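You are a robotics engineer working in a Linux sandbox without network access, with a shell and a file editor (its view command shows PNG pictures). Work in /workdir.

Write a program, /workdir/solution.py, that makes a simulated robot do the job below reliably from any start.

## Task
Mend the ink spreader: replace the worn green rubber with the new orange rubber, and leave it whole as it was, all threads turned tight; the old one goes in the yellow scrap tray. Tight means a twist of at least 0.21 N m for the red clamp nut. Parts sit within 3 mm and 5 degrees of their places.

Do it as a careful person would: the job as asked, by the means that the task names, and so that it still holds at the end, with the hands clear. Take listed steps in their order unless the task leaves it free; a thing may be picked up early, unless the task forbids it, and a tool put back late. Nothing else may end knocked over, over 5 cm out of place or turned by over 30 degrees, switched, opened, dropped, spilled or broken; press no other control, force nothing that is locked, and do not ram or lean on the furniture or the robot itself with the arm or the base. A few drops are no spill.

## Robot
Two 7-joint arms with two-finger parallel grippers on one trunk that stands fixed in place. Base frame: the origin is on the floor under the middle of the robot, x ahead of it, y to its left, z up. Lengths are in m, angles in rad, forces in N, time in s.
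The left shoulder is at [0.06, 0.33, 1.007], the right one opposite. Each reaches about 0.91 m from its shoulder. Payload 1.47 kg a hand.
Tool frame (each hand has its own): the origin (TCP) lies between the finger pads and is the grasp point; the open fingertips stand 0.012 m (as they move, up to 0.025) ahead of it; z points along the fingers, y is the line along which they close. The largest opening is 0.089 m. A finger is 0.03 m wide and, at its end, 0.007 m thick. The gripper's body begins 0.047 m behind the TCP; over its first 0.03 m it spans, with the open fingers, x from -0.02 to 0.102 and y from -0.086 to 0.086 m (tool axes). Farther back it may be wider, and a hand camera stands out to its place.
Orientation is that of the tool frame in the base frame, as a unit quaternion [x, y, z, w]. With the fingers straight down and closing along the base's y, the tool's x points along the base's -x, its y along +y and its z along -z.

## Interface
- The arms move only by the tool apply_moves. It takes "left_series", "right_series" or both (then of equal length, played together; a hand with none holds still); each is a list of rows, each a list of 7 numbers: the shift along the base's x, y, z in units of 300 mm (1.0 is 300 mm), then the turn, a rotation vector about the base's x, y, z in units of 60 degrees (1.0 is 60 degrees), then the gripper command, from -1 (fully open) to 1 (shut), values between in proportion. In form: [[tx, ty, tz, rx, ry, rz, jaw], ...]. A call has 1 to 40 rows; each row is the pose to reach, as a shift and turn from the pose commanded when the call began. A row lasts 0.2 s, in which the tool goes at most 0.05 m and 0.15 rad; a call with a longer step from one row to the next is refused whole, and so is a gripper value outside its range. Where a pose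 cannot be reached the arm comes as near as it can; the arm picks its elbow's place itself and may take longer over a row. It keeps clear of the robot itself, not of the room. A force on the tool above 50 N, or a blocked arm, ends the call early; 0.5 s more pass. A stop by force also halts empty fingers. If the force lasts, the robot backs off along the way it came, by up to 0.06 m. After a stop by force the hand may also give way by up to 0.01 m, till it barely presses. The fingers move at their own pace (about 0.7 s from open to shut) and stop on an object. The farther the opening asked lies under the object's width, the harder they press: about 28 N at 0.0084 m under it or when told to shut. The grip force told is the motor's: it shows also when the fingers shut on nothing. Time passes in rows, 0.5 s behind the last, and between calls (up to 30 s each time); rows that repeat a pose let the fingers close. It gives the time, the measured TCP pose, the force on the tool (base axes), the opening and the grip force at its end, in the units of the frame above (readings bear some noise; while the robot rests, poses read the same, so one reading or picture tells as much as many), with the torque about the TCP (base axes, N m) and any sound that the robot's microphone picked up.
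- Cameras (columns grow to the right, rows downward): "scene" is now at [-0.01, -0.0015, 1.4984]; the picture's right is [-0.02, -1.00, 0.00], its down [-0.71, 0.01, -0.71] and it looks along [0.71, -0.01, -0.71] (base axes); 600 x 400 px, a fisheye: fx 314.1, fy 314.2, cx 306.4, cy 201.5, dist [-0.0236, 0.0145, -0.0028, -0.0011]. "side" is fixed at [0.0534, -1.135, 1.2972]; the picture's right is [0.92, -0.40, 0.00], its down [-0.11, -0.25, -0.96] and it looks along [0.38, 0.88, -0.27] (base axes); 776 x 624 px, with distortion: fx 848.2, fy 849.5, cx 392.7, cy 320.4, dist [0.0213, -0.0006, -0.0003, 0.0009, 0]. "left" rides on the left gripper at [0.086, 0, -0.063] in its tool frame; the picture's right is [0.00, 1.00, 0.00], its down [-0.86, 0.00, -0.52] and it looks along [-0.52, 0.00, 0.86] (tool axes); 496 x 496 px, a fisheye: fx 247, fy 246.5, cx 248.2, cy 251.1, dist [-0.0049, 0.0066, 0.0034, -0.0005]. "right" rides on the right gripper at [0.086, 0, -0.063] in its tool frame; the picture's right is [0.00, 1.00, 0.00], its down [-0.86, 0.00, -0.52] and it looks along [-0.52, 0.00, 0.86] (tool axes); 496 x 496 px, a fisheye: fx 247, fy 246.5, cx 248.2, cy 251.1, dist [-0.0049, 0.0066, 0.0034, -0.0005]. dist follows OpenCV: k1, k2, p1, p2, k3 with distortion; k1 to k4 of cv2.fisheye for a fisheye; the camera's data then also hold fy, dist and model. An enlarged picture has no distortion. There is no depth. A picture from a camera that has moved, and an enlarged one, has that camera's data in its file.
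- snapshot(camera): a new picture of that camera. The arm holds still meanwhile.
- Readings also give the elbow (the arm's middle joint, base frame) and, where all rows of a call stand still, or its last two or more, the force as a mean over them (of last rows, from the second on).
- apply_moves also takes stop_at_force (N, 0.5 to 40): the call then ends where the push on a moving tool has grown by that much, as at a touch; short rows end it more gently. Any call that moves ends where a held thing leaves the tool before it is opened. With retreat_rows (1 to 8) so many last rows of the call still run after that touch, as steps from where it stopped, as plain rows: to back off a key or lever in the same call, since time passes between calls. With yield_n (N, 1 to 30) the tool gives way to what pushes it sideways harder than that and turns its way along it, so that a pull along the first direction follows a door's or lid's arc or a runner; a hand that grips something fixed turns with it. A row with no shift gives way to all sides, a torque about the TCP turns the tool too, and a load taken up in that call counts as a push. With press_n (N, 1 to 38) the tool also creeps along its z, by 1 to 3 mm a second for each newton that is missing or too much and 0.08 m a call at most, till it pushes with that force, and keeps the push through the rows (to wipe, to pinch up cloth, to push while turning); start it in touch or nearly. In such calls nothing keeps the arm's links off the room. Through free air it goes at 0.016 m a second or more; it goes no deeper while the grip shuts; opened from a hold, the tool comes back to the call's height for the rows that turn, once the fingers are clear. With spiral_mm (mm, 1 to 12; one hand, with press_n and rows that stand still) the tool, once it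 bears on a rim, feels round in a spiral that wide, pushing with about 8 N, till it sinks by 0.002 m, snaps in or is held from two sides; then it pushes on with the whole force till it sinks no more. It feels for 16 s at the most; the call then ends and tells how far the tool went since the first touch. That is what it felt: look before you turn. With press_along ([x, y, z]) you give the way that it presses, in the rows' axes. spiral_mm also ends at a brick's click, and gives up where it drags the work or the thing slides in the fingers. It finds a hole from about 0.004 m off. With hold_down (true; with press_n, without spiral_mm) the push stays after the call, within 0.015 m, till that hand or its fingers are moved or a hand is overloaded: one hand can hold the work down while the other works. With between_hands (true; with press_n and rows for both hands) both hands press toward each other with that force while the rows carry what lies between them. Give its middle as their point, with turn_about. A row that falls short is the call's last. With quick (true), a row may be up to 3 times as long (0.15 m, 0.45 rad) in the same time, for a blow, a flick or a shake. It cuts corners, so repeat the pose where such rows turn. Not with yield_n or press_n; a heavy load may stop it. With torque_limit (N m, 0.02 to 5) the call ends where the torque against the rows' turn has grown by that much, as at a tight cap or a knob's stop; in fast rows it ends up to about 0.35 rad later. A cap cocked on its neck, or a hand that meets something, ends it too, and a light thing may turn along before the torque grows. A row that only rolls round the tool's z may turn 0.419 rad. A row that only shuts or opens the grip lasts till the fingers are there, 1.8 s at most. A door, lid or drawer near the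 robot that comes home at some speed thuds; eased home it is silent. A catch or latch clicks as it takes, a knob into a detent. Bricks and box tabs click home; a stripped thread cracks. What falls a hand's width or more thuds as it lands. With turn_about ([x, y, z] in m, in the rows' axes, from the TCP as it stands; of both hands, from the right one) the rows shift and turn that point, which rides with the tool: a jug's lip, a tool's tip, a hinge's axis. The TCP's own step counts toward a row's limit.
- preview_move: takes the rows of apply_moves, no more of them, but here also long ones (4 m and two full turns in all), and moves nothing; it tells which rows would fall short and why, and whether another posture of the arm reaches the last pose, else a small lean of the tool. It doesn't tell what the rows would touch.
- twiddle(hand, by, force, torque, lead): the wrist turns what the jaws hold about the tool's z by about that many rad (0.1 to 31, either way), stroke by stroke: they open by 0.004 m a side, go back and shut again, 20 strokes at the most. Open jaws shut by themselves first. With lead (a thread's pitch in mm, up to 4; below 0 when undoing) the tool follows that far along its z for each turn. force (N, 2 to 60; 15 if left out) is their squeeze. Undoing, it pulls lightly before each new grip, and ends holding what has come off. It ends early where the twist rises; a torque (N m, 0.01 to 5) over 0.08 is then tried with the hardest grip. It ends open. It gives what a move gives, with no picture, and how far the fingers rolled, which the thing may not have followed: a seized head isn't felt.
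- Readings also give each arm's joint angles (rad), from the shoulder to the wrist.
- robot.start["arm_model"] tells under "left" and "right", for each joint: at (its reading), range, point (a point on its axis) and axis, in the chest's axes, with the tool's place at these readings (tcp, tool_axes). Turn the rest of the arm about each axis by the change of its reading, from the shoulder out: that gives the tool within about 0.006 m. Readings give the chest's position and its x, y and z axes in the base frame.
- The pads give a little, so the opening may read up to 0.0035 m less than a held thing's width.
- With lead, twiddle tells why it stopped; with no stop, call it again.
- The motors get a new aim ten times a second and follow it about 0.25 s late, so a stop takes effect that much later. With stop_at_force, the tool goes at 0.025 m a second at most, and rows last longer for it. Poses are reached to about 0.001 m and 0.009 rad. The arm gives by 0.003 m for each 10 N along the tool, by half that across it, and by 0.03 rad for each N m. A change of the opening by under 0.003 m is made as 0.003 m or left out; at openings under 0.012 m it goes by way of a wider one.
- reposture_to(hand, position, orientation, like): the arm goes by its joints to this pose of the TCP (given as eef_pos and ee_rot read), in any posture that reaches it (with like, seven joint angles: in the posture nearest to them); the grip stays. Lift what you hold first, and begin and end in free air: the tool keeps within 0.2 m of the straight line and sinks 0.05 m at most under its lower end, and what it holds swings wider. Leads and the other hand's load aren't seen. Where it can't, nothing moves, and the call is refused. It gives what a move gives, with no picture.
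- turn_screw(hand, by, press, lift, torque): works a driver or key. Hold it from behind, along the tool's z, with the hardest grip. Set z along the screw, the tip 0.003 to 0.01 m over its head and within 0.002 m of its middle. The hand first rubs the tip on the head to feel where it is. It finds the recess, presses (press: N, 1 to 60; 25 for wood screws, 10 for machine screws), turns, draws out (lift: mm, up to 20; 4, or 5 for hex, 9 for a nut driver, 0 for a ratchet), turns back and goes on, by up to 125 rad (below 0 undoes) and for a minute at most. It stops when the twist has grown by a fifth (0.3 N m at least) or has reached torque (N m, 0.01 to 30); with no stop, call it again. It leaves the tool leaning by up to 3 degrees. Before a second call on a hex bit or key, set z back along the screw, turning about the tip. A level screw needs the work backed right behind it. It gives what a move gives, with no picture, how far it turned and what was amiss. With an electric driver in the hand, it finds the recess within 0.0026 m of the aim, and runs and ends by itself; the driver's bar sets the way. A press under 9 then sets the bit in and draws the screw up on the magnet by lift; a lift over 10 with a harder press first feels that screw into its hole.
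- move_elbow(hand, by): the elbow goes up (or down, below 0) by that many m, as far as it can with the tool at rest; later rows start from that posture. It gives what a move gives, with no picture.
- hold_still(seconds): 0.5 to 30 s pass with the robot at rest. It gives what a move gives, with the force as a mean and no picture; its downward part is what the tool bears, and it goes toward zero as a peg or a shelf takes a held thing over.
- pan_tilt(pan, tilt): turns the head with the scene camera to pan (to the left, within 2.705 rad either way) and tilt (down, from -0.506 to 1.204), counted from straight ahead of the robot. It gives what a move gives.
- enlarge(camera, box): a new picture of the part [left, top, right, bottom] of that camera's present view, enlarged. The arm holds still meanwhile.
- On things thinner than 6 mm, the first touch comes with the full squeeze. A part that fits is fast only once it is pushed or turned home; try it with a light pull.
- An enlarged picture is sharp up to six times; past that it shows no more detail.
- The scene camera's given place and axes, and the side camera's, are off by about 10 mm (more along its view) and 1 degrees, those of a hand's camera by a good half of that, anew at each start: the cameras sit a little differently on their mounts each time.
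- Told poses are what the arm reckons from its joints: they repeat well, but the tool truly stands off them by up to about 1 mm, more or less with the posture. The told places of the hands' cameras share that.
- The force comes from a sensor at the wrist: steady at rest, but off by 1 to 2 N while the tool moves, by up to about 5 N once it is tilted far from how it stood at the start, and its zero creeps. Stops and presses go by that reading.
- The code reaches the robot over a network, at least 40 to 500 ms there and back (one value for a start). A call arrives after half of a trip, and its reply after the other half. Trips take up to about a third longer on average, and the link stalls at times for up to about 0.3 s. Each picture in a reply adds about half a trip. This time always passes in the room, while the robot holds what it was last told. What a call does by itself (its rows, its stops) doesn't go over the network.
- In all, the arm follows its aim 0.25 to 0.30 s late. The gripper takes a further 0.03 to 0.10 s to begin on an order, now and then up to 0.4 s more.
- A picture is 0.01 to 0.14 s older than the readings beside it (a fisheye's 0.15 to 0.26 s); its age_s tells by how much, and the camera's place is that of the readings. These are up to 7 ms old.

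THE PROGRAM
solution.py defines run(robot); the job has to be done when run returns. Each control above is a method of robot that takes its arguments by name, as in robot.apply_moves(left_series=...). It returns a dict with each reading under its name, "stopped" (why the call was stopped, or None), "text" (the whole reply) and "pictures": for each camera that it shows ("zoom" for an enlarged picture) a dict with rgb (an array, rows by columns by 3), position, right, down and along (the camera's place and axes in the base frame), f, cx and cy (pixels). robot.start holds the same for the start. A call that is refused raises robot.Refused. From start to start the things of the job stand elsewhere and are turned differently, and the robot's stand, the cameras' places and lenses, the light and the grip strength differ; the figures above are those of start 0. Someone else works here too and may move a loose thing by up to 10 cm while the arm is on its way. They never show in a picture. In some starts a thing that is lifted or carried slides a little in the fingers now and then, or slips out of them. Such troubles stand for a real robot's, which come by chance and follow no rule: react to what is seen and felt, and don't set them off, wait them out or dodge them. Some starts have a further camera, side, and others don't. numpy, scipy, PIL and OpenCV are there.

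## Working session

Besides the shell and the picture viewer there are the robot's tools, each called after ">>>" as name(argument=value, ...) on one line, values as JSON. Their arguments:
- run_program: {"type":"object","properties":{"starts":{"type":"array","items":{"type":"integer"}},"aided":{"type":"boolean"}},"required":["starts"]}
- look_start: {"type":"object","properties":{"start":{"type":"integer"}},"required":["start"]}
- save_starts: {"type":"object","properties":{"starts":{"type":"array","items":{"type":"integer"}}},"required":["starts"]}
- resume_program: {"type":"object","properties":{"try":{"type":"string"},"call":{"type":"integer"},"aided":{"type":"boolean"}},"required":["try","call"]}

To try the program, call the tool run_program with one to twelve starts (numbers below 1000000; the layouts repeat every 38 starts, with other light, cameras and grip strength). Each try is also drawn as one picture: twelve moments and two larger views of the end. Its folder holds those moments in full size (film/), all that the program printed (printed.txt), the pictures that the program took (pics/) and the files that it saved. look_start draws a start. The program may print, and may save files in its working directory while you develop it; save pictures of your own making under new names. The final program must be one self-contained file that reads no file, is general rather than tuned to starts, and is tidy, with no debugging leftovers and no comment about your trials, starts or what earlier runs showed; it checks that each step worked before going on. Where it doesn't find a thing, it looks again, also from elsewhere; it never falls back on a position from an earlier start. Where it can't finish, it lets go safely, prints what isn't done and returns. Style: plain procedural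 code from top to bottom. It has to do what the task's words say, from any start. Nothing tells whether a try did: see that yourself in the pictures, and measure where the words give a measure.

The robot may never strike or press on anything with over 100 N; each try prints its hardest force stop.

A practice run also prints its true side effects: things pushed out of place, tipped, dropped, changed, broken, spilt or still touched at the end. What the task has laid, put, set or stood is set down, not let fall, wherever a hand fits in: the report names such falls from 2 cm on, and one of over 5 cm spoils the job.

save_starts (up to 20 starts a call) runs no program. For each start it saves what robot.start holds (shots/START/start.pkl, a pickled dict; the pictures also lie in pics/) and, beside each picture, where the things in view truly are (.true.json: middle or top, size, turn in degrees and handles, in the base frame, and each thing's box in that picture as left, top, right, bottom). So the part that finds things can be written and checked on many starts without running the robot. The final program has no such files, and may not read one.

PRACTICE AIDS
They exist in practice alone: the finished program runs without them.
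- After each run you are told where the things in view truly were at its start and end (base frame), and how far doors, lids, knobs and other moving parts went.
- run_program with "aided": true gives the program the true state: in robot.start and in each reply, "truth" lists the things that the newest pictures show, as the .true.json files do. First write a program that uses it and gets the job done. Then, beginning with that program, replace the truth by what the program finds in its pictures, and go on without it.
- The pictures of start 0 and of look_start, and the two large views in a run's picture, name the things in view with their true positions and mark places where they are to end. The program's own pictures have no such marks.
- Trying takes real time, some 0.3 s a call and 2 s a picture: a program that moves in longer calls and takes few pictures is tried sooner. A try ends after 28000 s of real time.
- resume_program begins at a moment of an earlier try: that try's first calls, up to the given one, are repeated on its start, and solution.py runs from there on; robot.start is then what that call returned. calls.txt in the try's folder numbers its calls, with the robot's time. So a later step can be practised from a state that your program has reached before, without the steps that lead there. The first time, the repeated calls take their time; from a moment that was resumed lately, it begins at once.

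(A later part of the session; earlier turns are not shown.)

```bash
cd /workdir; ls; wc -l src/*.py; cat build.py; cat sub.py
```

```text
S.py
__pycache__
after.sh
build.py
build.sh
cal007.pkl
cal_test.py
e1.py
e2.py
e3.py
e4.py
e5.py
hover.pkl
layouts.pkl
layouts.txt
lg.sh
lv.py
mkstate.py
mont.py
pics
runs
shots
solution.py
src
src_old1
src_old2
start0
sub.py
sv.py
t1.py
t10.py
t11.py
t12.py
t13.py
t14.py
t15.py
t16.py
t17.py
t18.py
t19.py
t2.py
t20.py
t21.py
t22.py
t23.py
t24.py
t25.py
t26.py
t3.py
t30.py
t31.py
t32.py
t33.py
t34.py
t4.py
t5.py
t6.py
t7.py
t8.py
t9.py
undefined.py
vis.py
viz
xlib.py
   410 src/a_base.py
   166 src/a_edges.py
   228 src/b_prep.py
   332 src/c_strips.py
   255 src/d_nuts.py
    56 src/dev_head.py
    70 src/e_main.py
    32 src/fuzz.py
    18 src/fuzz_old.py
     9 src/state.py
    82 src/x1.py
    37 src/x2.py
    16 src/x3.py
    33 src/x4.py
    23 src/x5.py
    16 src/x6.py
    15 src/x7.py
  1798 total
#!/usr/bin/env python3
"""build.py dev [run stateNo [extra.py]] | final"""
import os,sys,re,base64,subprocess
parts=[open(f'/workdir/src/{f}.py').read() for f in 'a_base a_edges b_prep c_strips d_nuts e_main'.split()]
if sys.argv[1]=='final':
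    s=''.join(parts)
    s=''.join(l for l in s.splitlines(True) if not l.lstrip().startswith('note('))
else:
    s=parts[0]+open('/workdir/src/dev_head.py').read()+''.join(parts[1:])
    if len(sys.argv)>2:
        blob=base64.b64encode(open(f'/workdir/runs/{sys.argv[2]}/state{int(sys.argv[3]):02d}.pkl','rb').read()).decode()
        s=s.replace("    if not any(attempt(find_spreader, hand, job) for hand in (right, left)):","    start_at = restore(left, right, job)\n    if False:")
        s=s.replace("        note('STEP'","        if done < start_at: continue\n        if done == start_at and 'extra' in globals() and extra(left, right, job): return\n        note('STEP'")
        s+=f'''
def restore(left, right, job):
    import base64
    k, l, r, j = _pickle.loads(base64.b64decode({blob!r}))
    left.update(l); right.update(r); job.update(j)
    top = job['top'][0] if isinstance(job['top'], tuple) else job['top']
    job['top'] = {{x['name']: x for x in (PLATE, BAR, OLD, NEW)}}[top['name']]
    for x in (BAR, OLD, NEW):
        if x['name'] in job: job[x['name']] = np.r_[job[x['name']][:5], 0.0]
    for h in (left, right): h.setdefault('gains', np.ones(3))
    return k
'''
        if len(sys.argv)>4: s+=open(sys.argv[4]).read()
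    if os.environ.get('FUZZ'): s+='\n'+os.environ['FUZZ']+'\n'+open('/workdir/src/fuzz.py').read()
    s+='\n\nrun = _wrap_run(run)\n'
open('/workdir/solution.py','w').write(s)
subprocess.run('cd /workdir; python3 -m py_compile solution.py && python3 undefined.py solution.py; wc -l solution.py',shell=True)
def sub(p, pairs):
    s=open(p).read()
    for a,b in pairs:
        assert s.count(a)==1,(p,a,s.count(a))
        s=s.replace(a,b)
    open(p,'w').write(s)
def between(p, a, b, new):
    s=open(p).read(); i=s.index(a); j=s.index(b,i) if b else len(s)
    open(p,'w').write(s[:i]+new+s[j:])
```

```bash
cd /workdir; cat src/a_base.py src/a_edges.py
```

```text
"""Mend the ink spreader: swap the worn green rubber for the new orange one.

A flat part's pose is [x, y, yaw]: the point midway between its two holes (or studs) and
the bearing of its back, which for the holder is the side of the handle. A strip (the bar or
a rubber) has a lie: its pose, the height of its upper face, and its slopes to the left and to the back.
Each hand works at its own end of the spreader. The record "job" holds where things were last seen.
"""
from contextlib import suppress
from itertools import product

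import cv2
import numpy as np
from scipy.optimize import least_squares
from scipy.spatial.transform import Rotation

# The spreader's build (m). Each hand corrects these heights by one touch.
BENCH = 0.85
RUBBER_THICK, BAR_THICK, NUT_THICK = 0.009, 0.008, 0.013
PLATE_TOP = BENCH + 0.008
RUBBER_TOP = PLATE_TOP + RUBBER_THICK
BAR_TOP = RUBBER_TOP + BAR_THICK
NUT_TOP = BAR_TOP + NUT_THICK
STUD_TOP = BENCH + 0.037
HANDLE_TOP = BENCH + 0.022
STOCK_TOP = BENCH + 0.025
TRAY_FLOOR, TRAY_RIM = BENCH + 0.004, BENCH + 0.025
STUD = 0.072                # a stud's distance from the middle
HALF_LENGTH = 0.110
HOLE_RADIUS, STUD_RADIUS, CHAMFER = 0.0045, 0.004, 0.0009
NUT_WIDTH = 0.031
WOOD = np.array([1.155, 1.0, 0.844])    # the handle's hue in ordinary light
LEAD = 0.00125 / (2 * np.pi)    # thread advance per rad
THREAD = 0.0076                 # a nut's way from the start of the thread to its seat

# The flat parts: how far their edges lie to the back of the line through their holes, the height of
# their underside in the spreader, and how faint their outline may be beside a stronger edge (the
# worn rubber's stains must not count).
PLATE = {'name': 'the holder', 'colour': 'steel', 'front': -0.015, 'back': 0.015, 'holes': (STUD, -STUD),
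         'thick': PLATE_TOP - BENCH, 'seat': BENCH, 'faintest': 0.35}
BAR = dict(PLATE, name='the clamp bar', front=-0.013, back=0.013, thick=BAR_THICK, seat=RUBBER_TOP)
NEW = dict(PLATE, name='the new rubber', colour='orange', front=-0.033, thick=RUBBER_THICK, seat=PLATE_TOP)
OLD = dict(NEW, name='the worn rubber', colour='green', faintest=0.99)

# The robot.
FULL_OPEN = 0.0888
CAMERA_PLACE = np.array([0.086, 0.0, -0.063])
CAMERA_AXES = np.array([[0.0, 1.0, 0.0], [-0.85604, 0.0, -0.51691], [-0.51691, 0.0, 0.85604]])
UP = np.array([0.0, 0.0, 1.0])
ELBOW_UP = [0.3, -0.35, -0.3, 2.2, -0.1, 1.3, 0.0]      # an arm's joint angles while it waits

# The way of working.
GRIP = 0.068                    # a strip is gripped this far from its middle,
SPARE_GRIPS = (0.035, 0.096, -0.096)    # or this far, where something is in the fingers' way
ASKEW = 0.08                    # rad; a strip that leans more is laid flat before it is used
NUT_GRIP = 0.003                # the fingertips stay this far above a nut's underside
CARRY = STUD_TOP + 0.008        # the underside of what is carried just clears the studs
PARK_LEFT, PARK_BACK = 0.085, 0.06      # the nuts wait beside the handle, the bar on it
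STROKE = 5.5                    # rad that one hand turns at a time
INNER, OUTER = np.radians([190, 272])   # between these yaws a hand is clear of the other at OUTER
AIMS = np.array([(0, 0), (15, 0), (-8, 13), (-8, -13), (8, 13), (8, -13), (-15, 0)]) / 10000   # tried round a stud
TIGHT, TIGHT_ENOUGH = 0.33, 0.26        # N m, both with a margin over the 0.21 asked for


class Failed(Exception):
    """A step could not be done."""


# ---------------------------------------------------------------- geometry

def spot(pose, left=0.0, back=0.0, z=0.0):
    """The point that lies so far to the left and to the back of a pose, at height z."""
    c, s = np.cos(pose[2]), np.sin(pose[2])
    x, y = pose[0] + back * c - left * s, pose[1] + back * s + left * c
    return np.stack(np.broadcast_arrays(x, y, z), -1)


def pose_between(right, left):
    """The pose of a part from the places of its right and left hole."""
    return np.array([(right[0] + left[0]) / 2, (right[1] + left[1]) / 2,
                     np.arctan2(right[0] - left[0], left[1] - right[1])])


def level(pose, z):
    """The lie of a strip that lies level at a pose, its upper face at height z."""
    return np.r_[pose[:3], z, 0.0, 0.0]


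def wrap(angle):
    return (angle + np.pi) % (2 * np.pi) - np.pi


def gap(a, b):
    """Level distance between two points or poses."""
    return float(np.hypot(a[0] - b[0], a[1] - b[1]))


def at_height(point, z):
    return np.asarray(point, float)[..., :3] * [1, 1, 0] + UP * z


# ---------------------------------------------------------------- arms

def orientation(yaw, pitch=0.0):
    """Fingers down, turned by yaw; pitch raises the camera's side."""
    return Rotation.from_euler('ZY', [yaw, np.pi + pitch])


def new_hand(robot, name):
    """A hand's record: what it was last told, its last reading, its calibration and its load.

    "undone" is how far above its seat the hand's nut is, or None while it is off the thread.
    """
    hand = {'robot': robot, 'name': name, 'side': 1 if name == 'left' else -1,
            'reply': robot.start, 'width': FULL_OPEN, 'yaw': 0.0, 'pitch': 0.0,
            'load': None, 'mount': np.zeros(7), 'gains': np.ones(3), 'shifts': [], 'rise': 0.0, 'unloaded': 0.0,
            'nut': 'the %s nut' % name, 'undone': 0.0}
    hand['shoulder'] = np.array([0.06, 0.33 * hand['side'], 1.007])
    if reading(hand, 'joint angles')[6] > 0:    # the wrist is wound the other way round
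        hand['yaw'] = hand['side'] * 2 * np.pi
    take_present_pose(hand)
    return hand


def reading(hand, what):
    return np.array(hand['reply'][hand['name'] + '_' + what], float)


def take_present_pose(hand):
    """Go on from where the hand is, after a call that did not end where it was sent."""
    hand['pos'] = reading(hand, 'eef_pos')
    hand['rot'] = Rotation.from_quat(reading(hand, 'ee_rot'))
    x_axis = hand['rot'].as_matrix()[:, 0]
    hand['yaw'] += wrap(np.arctan2(-x_axis[1], -x_axis[0]) - hand['yaw'])


def row(shift, turn, width):
    return [float(v) for v in (*(np.asarray(shift) / 0.3), *(np.asarray(turn) / (np.pi / 3)),
                               1 - 2 * width / FULL_OPEN)]


def play(hand, rows, **options):
    """Run rows, and make sure that what the hand carries is still in it."""
    hand['reply'] = hand['robot'].apply_moves(**{hand['name'] + '_series': rows}, **options)
    if hand['load'] and not holds(hand, hand['load']['width']):
        raise Failed('%s slipped from the fingers' % hand['load']['name'])
    return hand['reply']['stopped']


def move(hand, pos=None, yaw=None, pitch=None, width=None, step=0.045, guard=None, pause=0):
    """Go straight to a pose. With guard (N) it ends at a touch. Returns whether it got there."""
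    pos = hand['pos'] if pos is None else np.asarray(pos, float)
    yaw = hand['yaw'] if yaw is None else yaw
    pitch = hand['pitch'] if pitch is None else pitch
    if abs(yaw - hand['yaw']) > 3.0 and not move(hand, (pos + hand['pos']) / 2, (yaw + hand['yaw']) / 2,
                                                 pitch, width, step, guard):
        return False
    hand['width'] = hand['width'] if width is None else width
    shift = pos - hand['pos']
    turn = (orientation(yaw, pitch) * hand['rot'].inv()).as_rotvec()
    options = {'stop_at_force': guard} if guard else {}
    if not guard and hand['width'] > 0 and np.linalg.norm(turn) > 0.5:
        options['quick'] = True
    turn_step = 0.3 if 'quick' in options else 0.14
    count = int(np.ceil(max(np.linalg.norm(shift) / step, np.linalg.norm(turn) / turn_step, 1)))
    count = min(count, 40 - pause)
    rows = [row(shift * k / count, turn * k / count, hand['width']) for k in range(1, count + 1)]
    stopped = play(hand, rows + rows[-1:] * pause, **options)
    start = hand['pos']
    hand.update(pos=pos, yaw=yaw, pitch=pitch, rot=orientation(yaw, pitch))
    now = reading(hand, 'eef_pos')
    if stopped and guard and np.linalg.norm(turn) < 0.02 and shift.any():
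        hand['pos'] = start + shift * ((now - start) @ shift) / (shift @ shift)
    elif stopped or np.linalg.norm(now - pos) > 0.008:
        take_present_pose(hand)
        return False
    return not stopped


def lift_to(hand, z, **options):
    return move(hand, at_height(hand['pos'], z), **options)


def set_jaws(hand, width):
    """Open to a width, or shut hard with 0. Returns the opening that results."""
    move(hand, width=width)
    return float(reading(hand, 'width'))


def holds(hand, width):
    return abs(reading(hand, 'width') - width) < 0.005 and reading(hand, 'grasp_force') > 5


def settle(hand, pos, yaw, pitch=0.0):
    """Go to a pose and take out what the arm falls short of it."""
    move(hand, pos, yaw, pitch, pause=2)
    for _ in range(4):
        short = at_height(pos - reading(hand, 'eef_pos'), 0)
        turn = (orientation(yaw, pitch) * Rotation.from_quat(reading(hand, 'ee_rot')).inv()).as_rotvec()[2]
        if np.linalg.norm(short) < 0.0006 and abs(turn) < 0.005:
            break
        move(hand, hand['pos'] + np.clip(short, -0.001, 0.001) * 0.7,
             hand['yaw'] + np.clip(turn, -0.01, 0.01) * 0.7, pause=1)


def rest(hand):
    """Hold still. Returns the upward force on the tool and the torque about it."""
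    hand['reply'] = hand['robot'].hold_still(seconds=0.5)
    return float(reading(hand, 'wrist_force')[2]), reading(hand, 'torque')


def facing(hand, pose):
    """The hand's yaw for working at its end of a part: jaws across it, camera over its middle."""
    middle = hand['side'] * np.radians(165)
    return middle + wrap(pose[2] + hand['side'] * np.pi / 2 - middle)


def tool_height(hand, tips, width):
    """The TCP height that puts the fingertips at a height; they reach out as they close."""
    ahead = np.interp(width, [0.0, 0.02, 0.03, 0.04, 0.05, 0.06, 0.07, 0.089],
                      [0.0248, 0.0258, 0.0254, 0.0246, 0.0232, 0.0216, 0.0194, 0.012])
    return tips + ahead + hand['rise']


def reach_limit(z):
    """How far from its shoulder, measured level, an upright tool can work at height z."""
    return 0.076 + np.sqrt(0.642 ** 2 - (z + 0.247 - 1.007) ** 2)


def in_reach(hand, pos):
    """The nearest point to pos at the same height that the upright tool reaches."""
    share = min(1.0, reach_limit(pos[2]) / gap(pos, hand['shoulder']))
    return at_height(hand['shoulder'] + (np.asarray(pos) - hand['shoulder']) * share, pos[2])


def travel(hand, pos, yaw, width=None, height=BENCH + 0.095):
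    """Go over the things on the bench to a pose above them, and come to rest there."""
    pos = in_reach(hand, pos)
    if gap(pos, hand['pos']) > 0.004 and hand['pos'][2] < min(height, pos[2]) - 0.002:
        move(hand, in_reach(hand, at_height(hand['pos'], min(height, pos[2]))))
    if not move(hand, pos, yaw, 0.0, width, pause=2):
        raise Failed('the %s hand cannot get to its place' % hand['name'])


def stand_by(hand):
    """Rise and wait on the hand's own side, out of the other's way, with the shoulder unwound."""
    place, yaw = np.array([0.44, 0.37 * hand['side'], BENCH + 0.18]), hand['side'] * np.pi
    if np.linalg.norm(hand['pos'] - place) > 0.01:
        travel(hand, place, yaw)
    if abs(reading(hand, 'joint angles')[0]) > 0.8:
        with suppress(hand['robot'].Refused):
            hand['reply'] = hand['robot'].reposture_to(hand=hand['name'], position=place.tolist(), like=ELBOW_UP,
                                                       orientation=orientation(yaw).as_quat().tolist())
            take_present_pose(hand)


# ---------------------------------------------------------------- cameras

def mounted(told, mount):
    """A camera with its mount's shift, turn and focal error taken out."""
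    return dict(told, place=told['place'] + mount[:3] @ told['axes'],
                axes=Rotation.from_rotvec(mount[3:6]).as_matrix() @ told['axes'],
                f=told['f'] * (1 + mount[6]), fy=told['fy'] * (1 + mount[6]))


def look(hand, box=None):
    """A picture of the resting hand's camera, placed in the frame of that arm's readings."""
    if box is None:
        picture = hand['robot'].snapshot(camera=hand['name'])['pictures'][hand['name']]
    else:
        picture = hand['robot'].enlarge(camera=hand['name'], box=box)['pictures']['zoom']
    axes = np.array([picture['right'], picture['down'], picture['along']])
    tool_axes = axes.T @ CAMERA_AXES
    tool_place = np.array(picture['position']) - tool_axes @ CAMERA_PLACE
    hand['shifts'].append(tool_place - reading(hand, 'eef_pos'))
    shift = np.median(hand['shifts'][-9:], axis=0)
    fisheye = picture.get('model') == 'fisheye'
    corner = 0.5 if fisheye else 0.0    # the fisheye's centre is counted from the first pixel's corner
    told = {'rgb': (picture['rgb'] * hand['gains']).astype(np.float32), 'place': picture['position'] - shift,
            'axes': axes, 'f': picture['f'], 'fy': picture.get('fy', picture['f']),
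            'cx': picture['cx'] - corner, 'cy': picture['cy'] - corner,
            'dist': picture['dist'] if fisheye else None,
            'tool_place': tool_place - shift, 'tool_axes': tool_axes}
    return dict(mounted(told, hand['mount']), told=told)


def project(view, points):
    """The pixels at which points are seen."""
    ray = (np.asarray(points) - view['place']) @ view['axes'].T
    if view['dist'] is None:
        scale = 1 / np.maximum(ray[..., 2], 1e-6)
    else:
        radius = np.hypot(ray[..., 0], ray[..., 1]) + 1e-12
        angle = np.arctan2(radius, ray[..., 2])
        scale = angle * np.polyval([*view['dist'][::-1], 1], angle ** 2) / radius
    return np.stack([view['cx'] + view['f'] * scale * ray[..., 0],
                     view['cy'] + view['fy'] * scale * ray[..., 1]], -1)


def colours(view, points):
    """The colours seen at a two-dimensional array of points; black outside the picture."""
    pixels = project(view, points).astype(np.float32)
    return cv2.remap(view['rgb'], pixels[..., 0], pixels[..., 1], cv2.INTER_LINEAR)


def plane_grid(centre, z, half, cell):
    """A level square of points: rows run along x, columns along y."""
    steps = np.arange(-round(half / cell), round(half / cell) + 1) * cell
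    return spot([centre[0], centre[1], 0.0], steps[None, :], steps[:, None], z)


def ramp(value, low, high):
    return np.clip((value - low) / (high - low), 0, 1)


def colour_match(rgb, colour):
    """How well each pixel has a part's colour, from 0 to 1."""
    r, g, b = rgb[..., 0], rgb[..., 1], rgb[..., 2]
    if colour == 'red':
        return ramp((r - g - np.maximum(g - b, (b - g) / 2)) / (r + 25), 0.08, 0.2)
    if colour == 'green':
        return ramp((g - np.maximum(r, b)) / (g + 25), 0.02, 0.1)
    if colour == 'steel':
        return ramp(np.ptp(rgb, axis=-1) / (g + 25), 0.4, 0.25) * ramp(g, 25, 50)
    warmth = (r - b) / (r + 25)
    yellowness = (g - b) / np.maximum(r - b, 1)
    if colour == 'orange':
        return ramp(warmth, 0.25, 0.4) * ramp(yellowness, 0.1, 0.25) * ramp(r, 70, 110)
    if colour == 'yellow':
        return ramp(warmth, 0.18, 0.3) * ramp(yellowness, 0.52, 0.66)
    return ramp(warmth, 0.04, 0.14) * ramp(warmth, 0.6, 0.5) * ramp(yellowness, 0.1, 0.3) * ramp(r, 50, 80)


def find_patch(view, colour, size, z, centre, half, turn=np.pi / 2):
    """The best rectangle (length, width) of a colour at a height: (pose of its middle, score)."""
    cell = 0.002
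    grid = plane_grid(centre, z, half, cell)
    match = colour_match(colours(view, grid), colour).astype(np.float32)
    kernel_grid = plane_grid([0, 0], 0, np.hypot(*size) / 2 + 0.02, cell)
    best, best_score = None, -1.0
    for yaw in np.arange(-turn, turn, np.radians(2.5)):
        back = kernel_grid[..., 0] * np.cos(yaw) + kernel_grid[..., 1] * np.sin(yaw)
        left = kernel_grid[..., 1] * np.cos(yaw) - kernel_grid[..., 0] * np.sin(yaw)
        outside = np.maximum(abs(left) - size[0] / 2, abs(back) - size[1] / 2)
        inner, border = outside < 0, (outside >= 0) & (outside < 0.016)
        kernel = (inner / inner.sum() - border / border.sum()).astype(np.float32)
        score = cv2.filter2D(match, -1, kernel, borderType=cv2.BORDER_CONSTANT)
        peak = np.unravel_index(score.argmax(), score.shape)
        if score[peak] > best_score:
            best, best_score = np.array([*grid[peak][:2], yaw]), float(score[peak])
    return best, best_score


def nut_hole(view, point):
    """The middle of the hole in a nut's upper face, from a point near it; None if not seen."""
    point = np.array(point, float)
    for _ in range(3):
        grid = plane_grid(point, point[2], 0.011, 0.00025)
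        radius = np.linalg.norm(grid - point, axis=-1)
        rgb = colours(view, grid)
        red = rgb[..., 0] - (rgb[..., 1] + rgb[..., 2]) / 2
        face = np.median(red[(radius > 0.0065) & (radius < 0.010)])
        hole = np.percentile(red[radius < 0.0045], 50)
        weight = ramp((face - red) / max(face - hole, 8), 0.25, 0.75) * (radius < 0.0075)
        if weight.sum() < 100:
            return None
        point = (grid * weight[..., None]).sum((0, 1)) / weight.sum()
    diameter = 2 * np.sqrt(weight.sum() / np.pi) * 0.00025
    return point if 0.0068 < diameter < 0.011 else None


def find_nuts(view, z, centre, half):
    """The middles of the red nuts whose upper faces lie at about that height, best first."""
    grid = plane_grid(centre, z, half + 0.02, 0.001)
    rgb = colours(view, grid)
    match = colour_match(rgb, 'red')
    brightest = cv2.dilate(rgb[..., 0] * match, np.ones((21, 21), np.uint8))
    match = match * ramp(rgb[..., 0] / (brightest + 1), 0.35, 0.55)
    radius = np.linalg.norm(plane_grid([0, 0], 0, 0.022, 0.001), axis=-1)
    face, hole, around = (radius > 0.006) & (radius < 0.0145), radius < 0.003, (radius > 0.018) & (radius < 0.022)
    kernel = face / face.sum() - 0.4 * hole / hole.sum() - 0.5 * around / around.sum()
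    score = cv2.filter2D(match, -1, kernel.astype(np.float32), borderType=cv2.BORDER_CONSTANT)
    nuts = []
    while score.max() > 0.48:
        peak = grid[np.unravel_index(score.argmax(), score.shape)]
        score[np.linalg.norm(grid - peak, axis=-1) < 0.025] = 0
        middle, quality = nut_hole(view, peak), 1.0
        if middle is None:
            middle, quality = nut_face(view, peak, 0.005)
        if quality > 0.45:
            nuts.append(middle)
    return nuts


def handle_colours(view, pose):
    return colours(view, plane_grid(spot(pose, 0, 0.052), HANDLE_TOP, 0.02, 0.002))


def find_whole_spreader(view, centre, half):
    """The pose of the assembled spreader from its two nuts and the handle behind them."""
    nuts = sorted(find_nuts(view, NUT_TOP, centre, half), key=lambda nut: nut[1])
    best, best_share = None, 0.3
    for i, right in enumerate(nuts):
        for left in nuts[i + 1:]:
            if abs(gap(right, left) - 2 * STUD) < 0.016:
                pose = pose_between(right, left)
                share = colour_match(handle_colours(view, pose), 'wood').mean()
                if share > best_share:
                    best, best_share = pose, share
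    return best



# ---------------------------------------------------------------- outlines

def edge_map(view, grid, blur, faint):
    """The colour edges on a level grid, as complex numbers: strength (0 to 1) and twice the normal's angle."""
    shade = cv2.GaussianBlur(np.log(colours(view, grid) + 25), (0, 0), blur)
    slope = np.gradient(shade, axis=0) + 1j * np.gradient(shade, axis=1)
    return (slope ** 2).sum(-1) / ((abs(slope) ** 2).sum(-1) + faint ** 2)


def mean_over(image, offsets, cell, weights=1.0):
    """For each cell of a grid, the weighted mean of the image at the given offsets (m) from it."""
    steps = np.round(offsets[:, :2] / cell).astype(int)
    half = abs(steps).max()
    kernel = np.zeros((2 * half + 1, 2 * half + 1), np.float32)
    np.add.at(kernel, (steps[:, 0] + half, steps[:, 1] + half), weights / len(steps))
    return cv2.filter2D(image.astype(np.float32), -1, kernel, borderType=cv2.BORDER_CONSTANT)


def outline_score(edges, offsets, normals, cell):
    """For each cell of an edge map, how well an outline placed there runs along edges."""
    return (mean_over(edges.real, offsets, cell, np.cos(2 * normals))
            + mean_over(edges.imag, offsets, cell, np.sin(2 * normals)))


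def strip_outline(strip):
    """Points round a strip's upper face and its holes: left, back, the normal's angle from the back, side."""
    lengthwise = np.linspace(-0.106, 0.106, 72)
    across = np.linspace(strip['front'] + 0.003, strip['back'] - 0.003, 36)
    circle = np.linspace(0, 2 * np.pi, 24, endpoint=False)
    sides = [(lengthwise, strip['front'], np.pi), (lengthwise, strip['back'], 0.0),
             (HALF_LENGTH, across, np.pi / 2), (-HALF_LENGTH, across, -np.pi / 2)]
    sides += [(hole - HOLE_RADIUS * np.sin(circle), -HOLE_RADIUS * np.cos(circle), circle) for hole in strip['holes']]
    return np.concatenate([np.stack(np.broadcast_arrays(*side, k)) for k, side in enumerate(sides)], axis=1)


def on_edge(strip):
    """The shape that a strip has while it stands on a long edge."""
    return dict(strip, front=-strip['thick'] / 2, back=strip['thick'] / 2, thick=strip['back'] - strip['front'], holes=())


def on_strip(lie, left=0.0, back=0.0):
    """A point of a strip's upper face."""
    return spot(lie, left, back * np.cos(lie[5]), lie[3] + lie[4] * np.asarray(left) + back * np.sin(lie[5]))


def in_picture(view, points):
    pixels = project(view, points)
    size = np.array(view['rgb'].shape[1::-1])
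    return ((pixels > 3) & (pixels < size - 4)).all(-1) & (colours(view, points[None])[0].max(-1) > 8)


def fit_strip(view, strip, lie, leeway=0.0002, lean=0.001, wide=False):
    """Pull a strip's outline onto the edges seen.

    Its height may be off by leeway (m) and its slope to the back by lean (rad). With wide, the edges
    are first looked for farther from the outline.
    Returns the better lie, and for each edge and hole the share found (nan if out of view).
    """
    left, back, normal, side = strip_outline(strip)
    start = np.r_[lie, 0.0]
    guess = start.copy()
    for reach in (0.012, 0.008) * wide + (0.005, 0.0035, 0.0025, 0.0015, 0.0015):
        points = on_strip(guess, left, back)
        normals = spot([0, 0, guess[2]], np.sin(normal), np.cos(normal))
        offsets = np.linspace(-reach, reach, 41)
        shade = np.sqrt(colours(view, points[:, None] + normals[:, None] * offsets[:, None]))
        slope = np.linalg.norm(np.gradient(shade, offsets, axis=1), axis=-1)
        slope = cv2.GaussianBlur(slope, (0, 0), 0.006 / reach, sigmaY=0.01)
        strong = np.maximum(slope.max(1, keepdims=True) * strip['faintest'], 120)
        crest = (slope[:, 1:-1] >= np.maximum(slope[:, :-2], slope[:, 2:])) & (slope[:, 1:-1] > strong)
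        peak = crest.argmax(1) + 1      # the first strong edge on the way out from the face
        seen = in_picture(view, points)
        found = seen & crest.any(1)
        edge = project(view, points + normals * offsets[peak][:, None])
        tangent = project(view, points + np.cross(normals, UP) * 0.001) - project(view, points)
        outward = tangent[:, ::-1] * [1, -1] / np.linalg.norm(tangent, axis=1, keepdims=True)

        def misfit(guess):
            """The last unknown is how many pixels a bright part spreads in the picture."""
            pixels = project(view, on_strip(guess, left, back))
            errors = (((pixels - edge) * outward).sum(1) + guess[6]) * found
            return np.r_[errors, (guess - start)[3:] / [leeway, leeway * 10, lean, 0.3]]

        fit = least_squares(misfit, guess, x_scale=[0.001] * 5 + [0.01, 1], loss='soft_l1', f_scale=0.3)
        guess = fit.x
    good = found & (abs(fit.fun[:-4]) < 1.0)
    return guess[:6], np.array([good[side == k].mean() if seen[side == k].mean() > 0.4 else np.nan
                                for k in np.unique(side)])


def fit_any_way(view, strip, rough):
    """Fit a strip level at its rough height, or else where a clearly other height or slope fits better."""
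    flat, free = fit_strip(view, strip, rough), fit_strip(view, strip, rough, 0.01, wide=True)
    differs = (abs(free[0] - rough)[3:5] > [0.0025, 0.02]).any()
    best = free if differs and np.nansum(free[1][:4]) > np.nansum(flat[1][:4]) else flat
    if np.nanmin(best[1][:4], initial=1) < 0.85:
        to_beat = np.nansum(best[1][:4]) + 0.1
        for rise, lean in product((0.0, 0.01), (-0.4, 0.0, 0.4)):
            lie, shares = fit_strip(view, strip, rough + [0, 0, 0, rise, 0, lean], 0.01, 0.5, wide=True)
            if abs(lie[5]) > ASKEW and np.nansum(shares[:4]) > to_beat:
                best, to_beat = (lie, shares), np.nansum(shares[:4])
    return best


def find_strip(view, strip, z, centre, half, yaws, handle=False):
    """Search a square for a strip with its upper face at about that height: (rough lie, score).

    With handle, only a strip counts that lies on the holder.
    """
    cell = 0.0015
    grid = plane_grid(centre, z, half + 0.125, cell)
    edges = edge_map(view, grid, 1.0, 0.04)
    face = colour_match(colours(view, grid), strip['colour']) - 0.5 * abs(edges)
    wood = colour_match(colours(view, at_height(grid, HANDLE_TOP)), 'wood')
    left, back, normal, _ = strip_outline(strip)
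    inner = np.mgrid[-0.106:0.106:54j, strip['front'] + 0.004:strip['back'] - 0.004:5j].reshape(2, -1)
    grip_left, grip_back = np.mgrid[-0.07:0.07:47j, 0.022:0.042:7j].reshape(2, -1)
    beyond = abs(grid - at_height(centre, z)).max(-1) > half
    best, best_score = None, -1.0
    for yaw in yaws:
        turned = [0, 0, yaw]
        scores = [outline_score(edges, spot(turned, left, back), normal + yaw, cell),
                  mean_over(face, spot(turned, *inner), cell)]
        if handle:
            scores.append(mean_over(wood, spot(turned, grip_left, grip_back), cell,
                                    np.where(abs(grip_left) < 0.046, 1.5, -1.5)))
        score = np.mean(scores, axis=0) - beyond
        peak = np.unravel_index(score.argmax(), score.shape)
        if score[peak] > best_score:
            best, best_score = level([*grid[peak][:2], yaw], z), float(score[peak])
    return best, best_score


def stud_tip(view, guess, reach):
    """The middle of a stud's tip, from its flat end, its chamfer and its flanks: (point, score)."""
    cell = 0.0001
    guess = at_height(guess, STUD_TOP)
    away = np.arctan2(*(guess - view['place'])[1::-1])
    circle = np.linspace(-np.pi, np.pi, 72, endpoint=False)
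    depths = np.linspace(CHAMFER, 0.009, 12)
    parts = [(circle, STUD_RADIUS - CHAMFER, 0.0), (circle[abs(abs(circle) - np.pi / 2) < 0.5], STUD_RADIUS, CHAMFER),
             (np.pi / 2, STUD_RADIUS, depths), (-np.pi / 2, STUD_RADIUS, depths)]
    angle, radius, depth = np.concatenate([np.stack(np.broadcast_arrays(*part)) for part in parts], axis=1)
    rays = spot([*guess[:2], away], radius * np.sin(angle), radius * np.cos(angle), STUD_TOP - depth) - view['place']
    offsets = view['place'] + rays * (STUD_TOP - view['place'][2]) / rays[:, 2:] - guess
    grid = plane_grid(guess, STUD_TOP, reach + 0.016, cell)
    score = outline_score(edge_map(view, grid, 1.5, 0.03), offsets, angle + away, cell)
    score[np.linalg.norm(grid - guess, axis=-1) > reach] = -1
    peak = np.unravel_index(score.argmax(), score.shape)
    return grid[peak], float(score[peak])


def nut_face(view, guess, reach):
    """The middle of a nut's upper face, from its rim and its hole: (point, score)."""
    cell = 0.0001
    circle = np.linspace(0, 2 * np.pi, 72, endpoint=False)
    grid = plane_grid(guess, guess[2], reach + 0.018, cell)
    score = 0
    for radius, blur in ((0.00435, 2), (0.0157, 3)):
        ring = spot([0, 0, 0], radius * np.sin(circle), radius * np.cos(circle))
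        score = score + outline_score(edge_map(view, grid, blur, 0.02), ring, circle, cell) / 2
    score[np.linalg.norm(grid - guess, axis=-1) > reach] = -1
    peak = np.unravel_index(score.argmax(), score.shape)
    return grid[peak], float(score[peak])
```

```bash
cd /workdir; cat src/b_prep.py
```

```text
# ---------------------------------------------------------------- taking hold and letting go

def beyond_reach(hand, point, width):
    """How much too far off a point is for the fingertips to come down on it."""
    return gap(point, hand['shoulder']) - reach_limit(tool_height(hand, point[2], width) + 0.03) - 0.002


def need_in_reach(hand, point, width, what):
    """A thing too far off to be gripped is drawn nearer by the leaning fingers, and must then be found anew."""
    beyond = beyond_reach(hand, point, width)
    if beyond > 0:
        outward = [*point[:2], np.arctan2(*(point - hand['shoulder'])[1::-1])]
        travel(hand, at_height(point, BENCH + 0.095), outward[2] + hand['side'] * np.pi, 0.014)
        move(hand, pitch=0.55, pause=2)
        if move(hand, spot(outward, 0, 0.7 * width + 0.018, BENCH + 0.08), step=0.01, guard=5):
            lift_to(hand, point[2] + 0.031, step=0.005, guard=4)
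            move(hand, spot(outward, 0, width / 2 - beyond - 0.014, hand['pos'][2]), step=0.005, guard=8)
        raise Failed('%s lay out of reach' % what)


def take_hold(hand, point, yaw, width, what):
    """Come down round a thing of that width and shut the fingers, their tips ending at a point."""
    need_in_reach(hand, point, width, what)
    low = tool_height(hand, point[2], width)
    travel(hand, at_height(point, low + 0.03), yaw, width + 0.014)
    hand['unloaded'] = rest(hand)[0]
    for _ in range(2):
        if hand['pos'][2] > low + 0.002:
            lift_to(hand, low, step=0.005, guard=4)
    if hand['pos'][2] > low + 0.002 or reading(hand, 'wrist_force')[2] > hand['unloaded'] + 2.5:
        raise Failed('something is in the way of the fingers at %s' % what)
    set_jaws(hand, 0.0)
    if not holds(hand, width):
        raise Failed('%s was not gripped' % what)


def take_as_load(hand, name, width, **more):
    """The load's "rest" is the tool's position, yaw and pitch for laying it down after a trouble."""
    taken = (hand['pos'], hand['yaw'], 0.0)
    hand['load'] = dict(more, name=name, width=width, taken=taken, rest=taken)


def pull(hand):
    """How hard what the hand holds pulls it down."""
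    return hand['unloaded'] - rest(hand)[0]


def lower_to_touch(hand, expected):
    """Lower the load until it rests on something. Returns how far above the expected TCP height."""
    for _ in range(4):
        start = hand['pos'][2]
        lift_to(hand, tool_height(hand, BENCH - 0.002, hand['load']['width']), step=0.003, guard=3.5)
        if abs(hand['pos'][2] - expected) < 0.002 or hand['pos'][2] > start - 0.002:
            break
    note('touch', hand['pos'][2] - expected)
    return hand['pos'][2] - expected


def release(hand):
    """Open the fingers a little and rise."""
    hand['load'] = None
    set_jaws(hand, min(float(reading(hand, 'width')) + 0.016, FULL_OPEN))
    move(hand, in_reach(hand, at_height(hand['pos'], max(hand['pos'][2], BENCH + 0.09))))


def let_go(hand, job):
    """After a trouble: lay down what the hand still carries, note where it is left, and rise."""
    take_present_pose(hand)
    load = hand['load']
    try:
        if load and holds(hand, load['width']):
            pos, yaw, pitch = load['rest']
            if gap(hand['pos'], pos) > 0.002:
                lift_to(hand, max(hand['pos'][2], tool_height(hand, CARRY + 0.003, load['width'])), step=0.004)
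                move(hand, at_height(pos, hand['pos'][2]), yaw, pitch, step=0.03, pause=2)
            lower_to_touch(hand, pos[2])
    except Failed:
        take_present_pose(hand)
    if load:
        job[load['name']][:2] += (hand['pos'] - load['taken'][0])[:2]
    if hand['pos'][2] < BENCH + 0.088 or load:
        release(hand)


# ---------------------------------------------------------------- getting ready

def survey(hand, find, what):
    """Look over the hand's side of the bench from one place after another until find sees its thing."""
    side = hand['side']
    for x, y, z, yaw in ((0.54, 0.18, 0.25, 0.15), (0.60, 0.10, 0.22, 0.5), (0.46, 0.28, 0.30, 0.15),
                         (0.62, 0.26, 0.22, 1.2), (0.52, 0.02, 0.28, 0.6), (0.56, 0.20, 0.25, 3.1)):
        travel(hand, np.array([x, y * side, BENCH + z]), yaw * side, FULL_OPEN)
        found = find(look(hand))
        if found is not None:
            return found
    raise Failed('%s is not to be seen' % what)


def see_spreader(view):
    return find_whole_spreader(view, [0.58, 0.0], 0.32)


def see_tray(view):
    pose, score = find_patch(view, 'yellow', (0.28, 0.13), TRAY_RIM - 0.005, [0.58, -0.28], 0.36)
    note('tray', pose, score)
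    return pose if score > 0.42 else None


def see_stock(view):
    lie, score = find_strip(view, NEW, STOCK_TOP, [0.58, 0.28, 0.0], 0.22, np.radians(np.arange(-90, 90, 2.5)))
    note('stock', lie, score)
    return lie if score > 0.4 else None


def see_holder(view, strip, centre, half):
    """The holder's pose, from its handle and the strip that lies uppermost on it; None if not seen."""
    yaws = np.radians(np.arange(-90, 90, 2.0))
    rough, score = find_strip(view, strip, strip['seat'] + strip['thick'], centre, half, yaws, handle=True)
    lie, shares = fit_strip(view, strip, rough)
    note('holder', rough[:3], score, lie[:3], shares)
    if score < 0.55:
        return None
    return lie[:3] if np.nansum(shares[:4]) > 2.1 else rough[:3]


def locate_holder(hand, job):
    """Send the other hand aside, hover over the holder and measure its pose afresh.

    While something lies across it and hides it, the pose last measured stands.
    """
    stand_by(hand['other'])
    for _ in range(4):
        guess = job['holder']
        travel(hand, spot(guess, hand['side'] * 0.04, 0, BENCH + 0.125), facing(hand, guess), 0.065)
        seen = see_holder(look(hand), job['top'], guess, 0.13)
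        if seen is None:
            try:
                job['holder'] = survey(hand, lambda view: see_holder(view, job['top'], guess, 0.2), 'the holder')
            except Failed:
                break
        else:
            job['holder'] = seen
            if gap(seen, guess) < 0.015 and abs(seen[2] - guess[2]) < 0.15:
                break
    return job['holder']


def find_spreader(hand, job):
    stand_by(hand['other'])
    job['holder'] = survey(hand, see_spreader, 'the spreader')


def calibrate(hand, job):
    """Work out how the hand's camera sits from views of the two nuts, and its colour cast from the handle."""
    stand_by(hand['other'])
    side, spreader, sightings = hand['side'], job['holder'], []
    for yaw, z in ((3.0, 0.15), (1.0, 0.15), (1.3, 0.085), (3.0, 0.085), (4.7, 0.085), (4.9, 0.15)):
        travel(hand, spot(spreader, 0.05 * side, -0.005, BENCH + z), yaw * side, FULL_OPEN)
        view = look(hand)
        for nut in find_nuts(view, NUT_TOP, spreader, 0.12):
            for end in (-1, 1):
                if gap(nut, spot(spreader, end * STUD)) < 0.035:
                    sightings.append((view['told'], end, project(view, nut)))

    def misfit(guess):
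        errors = [guess[:7] / ([0.02] * 3 + [0.035] * 3 + [0.01])]
        for told, end, pixel in sightings:
            view, nut = mounted(told, guess[:7]), spot(guess[7:], end * STUD, 0, NUT_TOP)
            errors.append((project(view, nut) - pixel) / view['f'] * np.linalg.norm(nut - view['place']) * 1000)
        return np.concatenate(errors)

    fit = least_squares(misfit, np.r_[np.zeros(7), spreader], x_scale=0.001, loss='soft_l1', f_scale=0.3)
    note('calib', len(sightings), fit.x * 1000, np.abs(fit.fun[7:]).max(initial=0), np.std(fit.fun[7:]))
    if len(sightings) < 7 or np.percentile(abs(fit.fun[7:]), 85) > 0.7:
        find_spreader(hand, job)
        raise Failed('the views of the %s camera do not agree' % hand['name'])
    hand['mount'], job['holder'] = fit.x[:7], fit.x[7:]
    wood = np.median([handle_colours(mounted(told, hand['mount']), job['holder']) for told, _, _ in sightings], (0, 1, 2))
    hand['gains'] = np.clip(WOOD * wood[1] / wood, 0.8, 1.25)
    note('gains', hand['gains'])


def feel_height(hand, job):
    """Touch the clamp bar with the shut fingers, to know this arm's height error."""
    holder = locate_holder(hand, job)
    travel(hand, spot(holder, hand['side'] * 0.032, 0, BAR_TOP + 0.045), facing(hand, holder), 0.0)
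    expected = tool_height(hand, BAR_TOP, 0.0)
    touched = not lift_to(hand, expected - 0.006, step=0.003, guard=2.5)
    rise = reading(hand, 'eef_pos')[2] - expected
    note('rise', rise)
    if not touched or abs(rise) > 0.004:
        raise Failed('the clamp bar is not felt at its height')
    hand['rise'] += rise
    lift_to(hand, BENCH + 0.095)


def nearer_hand(hands, pose):
    return min(hands, key=lambda hand: gap(spot(pose, hand['side'] * 0.06), hand['shoulder']))


def overreach(hands, pose):
    """How far beyond the hands' easy reach the work lies with the holder at a pose."""
    return max(gap(spot(pose, hand['side'] * GRIP, PARK_BACK), hand['shoulder']) for hand in hands) - 0.684


def slide_spreader(hand, job, goal):
    """Take the assembled spreader by its end and slide it over the bench to a pose."""
    holder = locate_holder(hand, job)
    grip = (hand['side'] * 0.099, (OLD['front'] + OLD['back']) / 2)
    take_hold(hand, spot(holder, *grip, BENCH + 0.004), facing(hand, holder), OLD['back'] - OLD['front'], 'the spreader')
    if move(hand, spot(goal, *grip, hand['pos'][2]), facing(hand, goal), step=0.005, guard=12):
        job['holder'] = goal
    release(hand)
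    if gap(locate_holder(hand, job), goal) > 0.01:
        raise Failed('the spreader did not slide to its place')


def draw_near(hand, job):
    """Slide the spreader towards the robot if one of the hands could not work at it where it lies."""
    hands, goal = (hand, hand['other']), locate_holder(hand, job).copy()
    job.setdefault('home', goal.copy())
    if overreach(hands, goal) > 0 or abs(goal[2]) > 0.75:
        goal[2] = 0.0
        while overreach(hands, goal) > -0.004 and goal[0] > 0.45:
            goal[0] -= 0.002
        slide_spreader(hand, job, goal)
```

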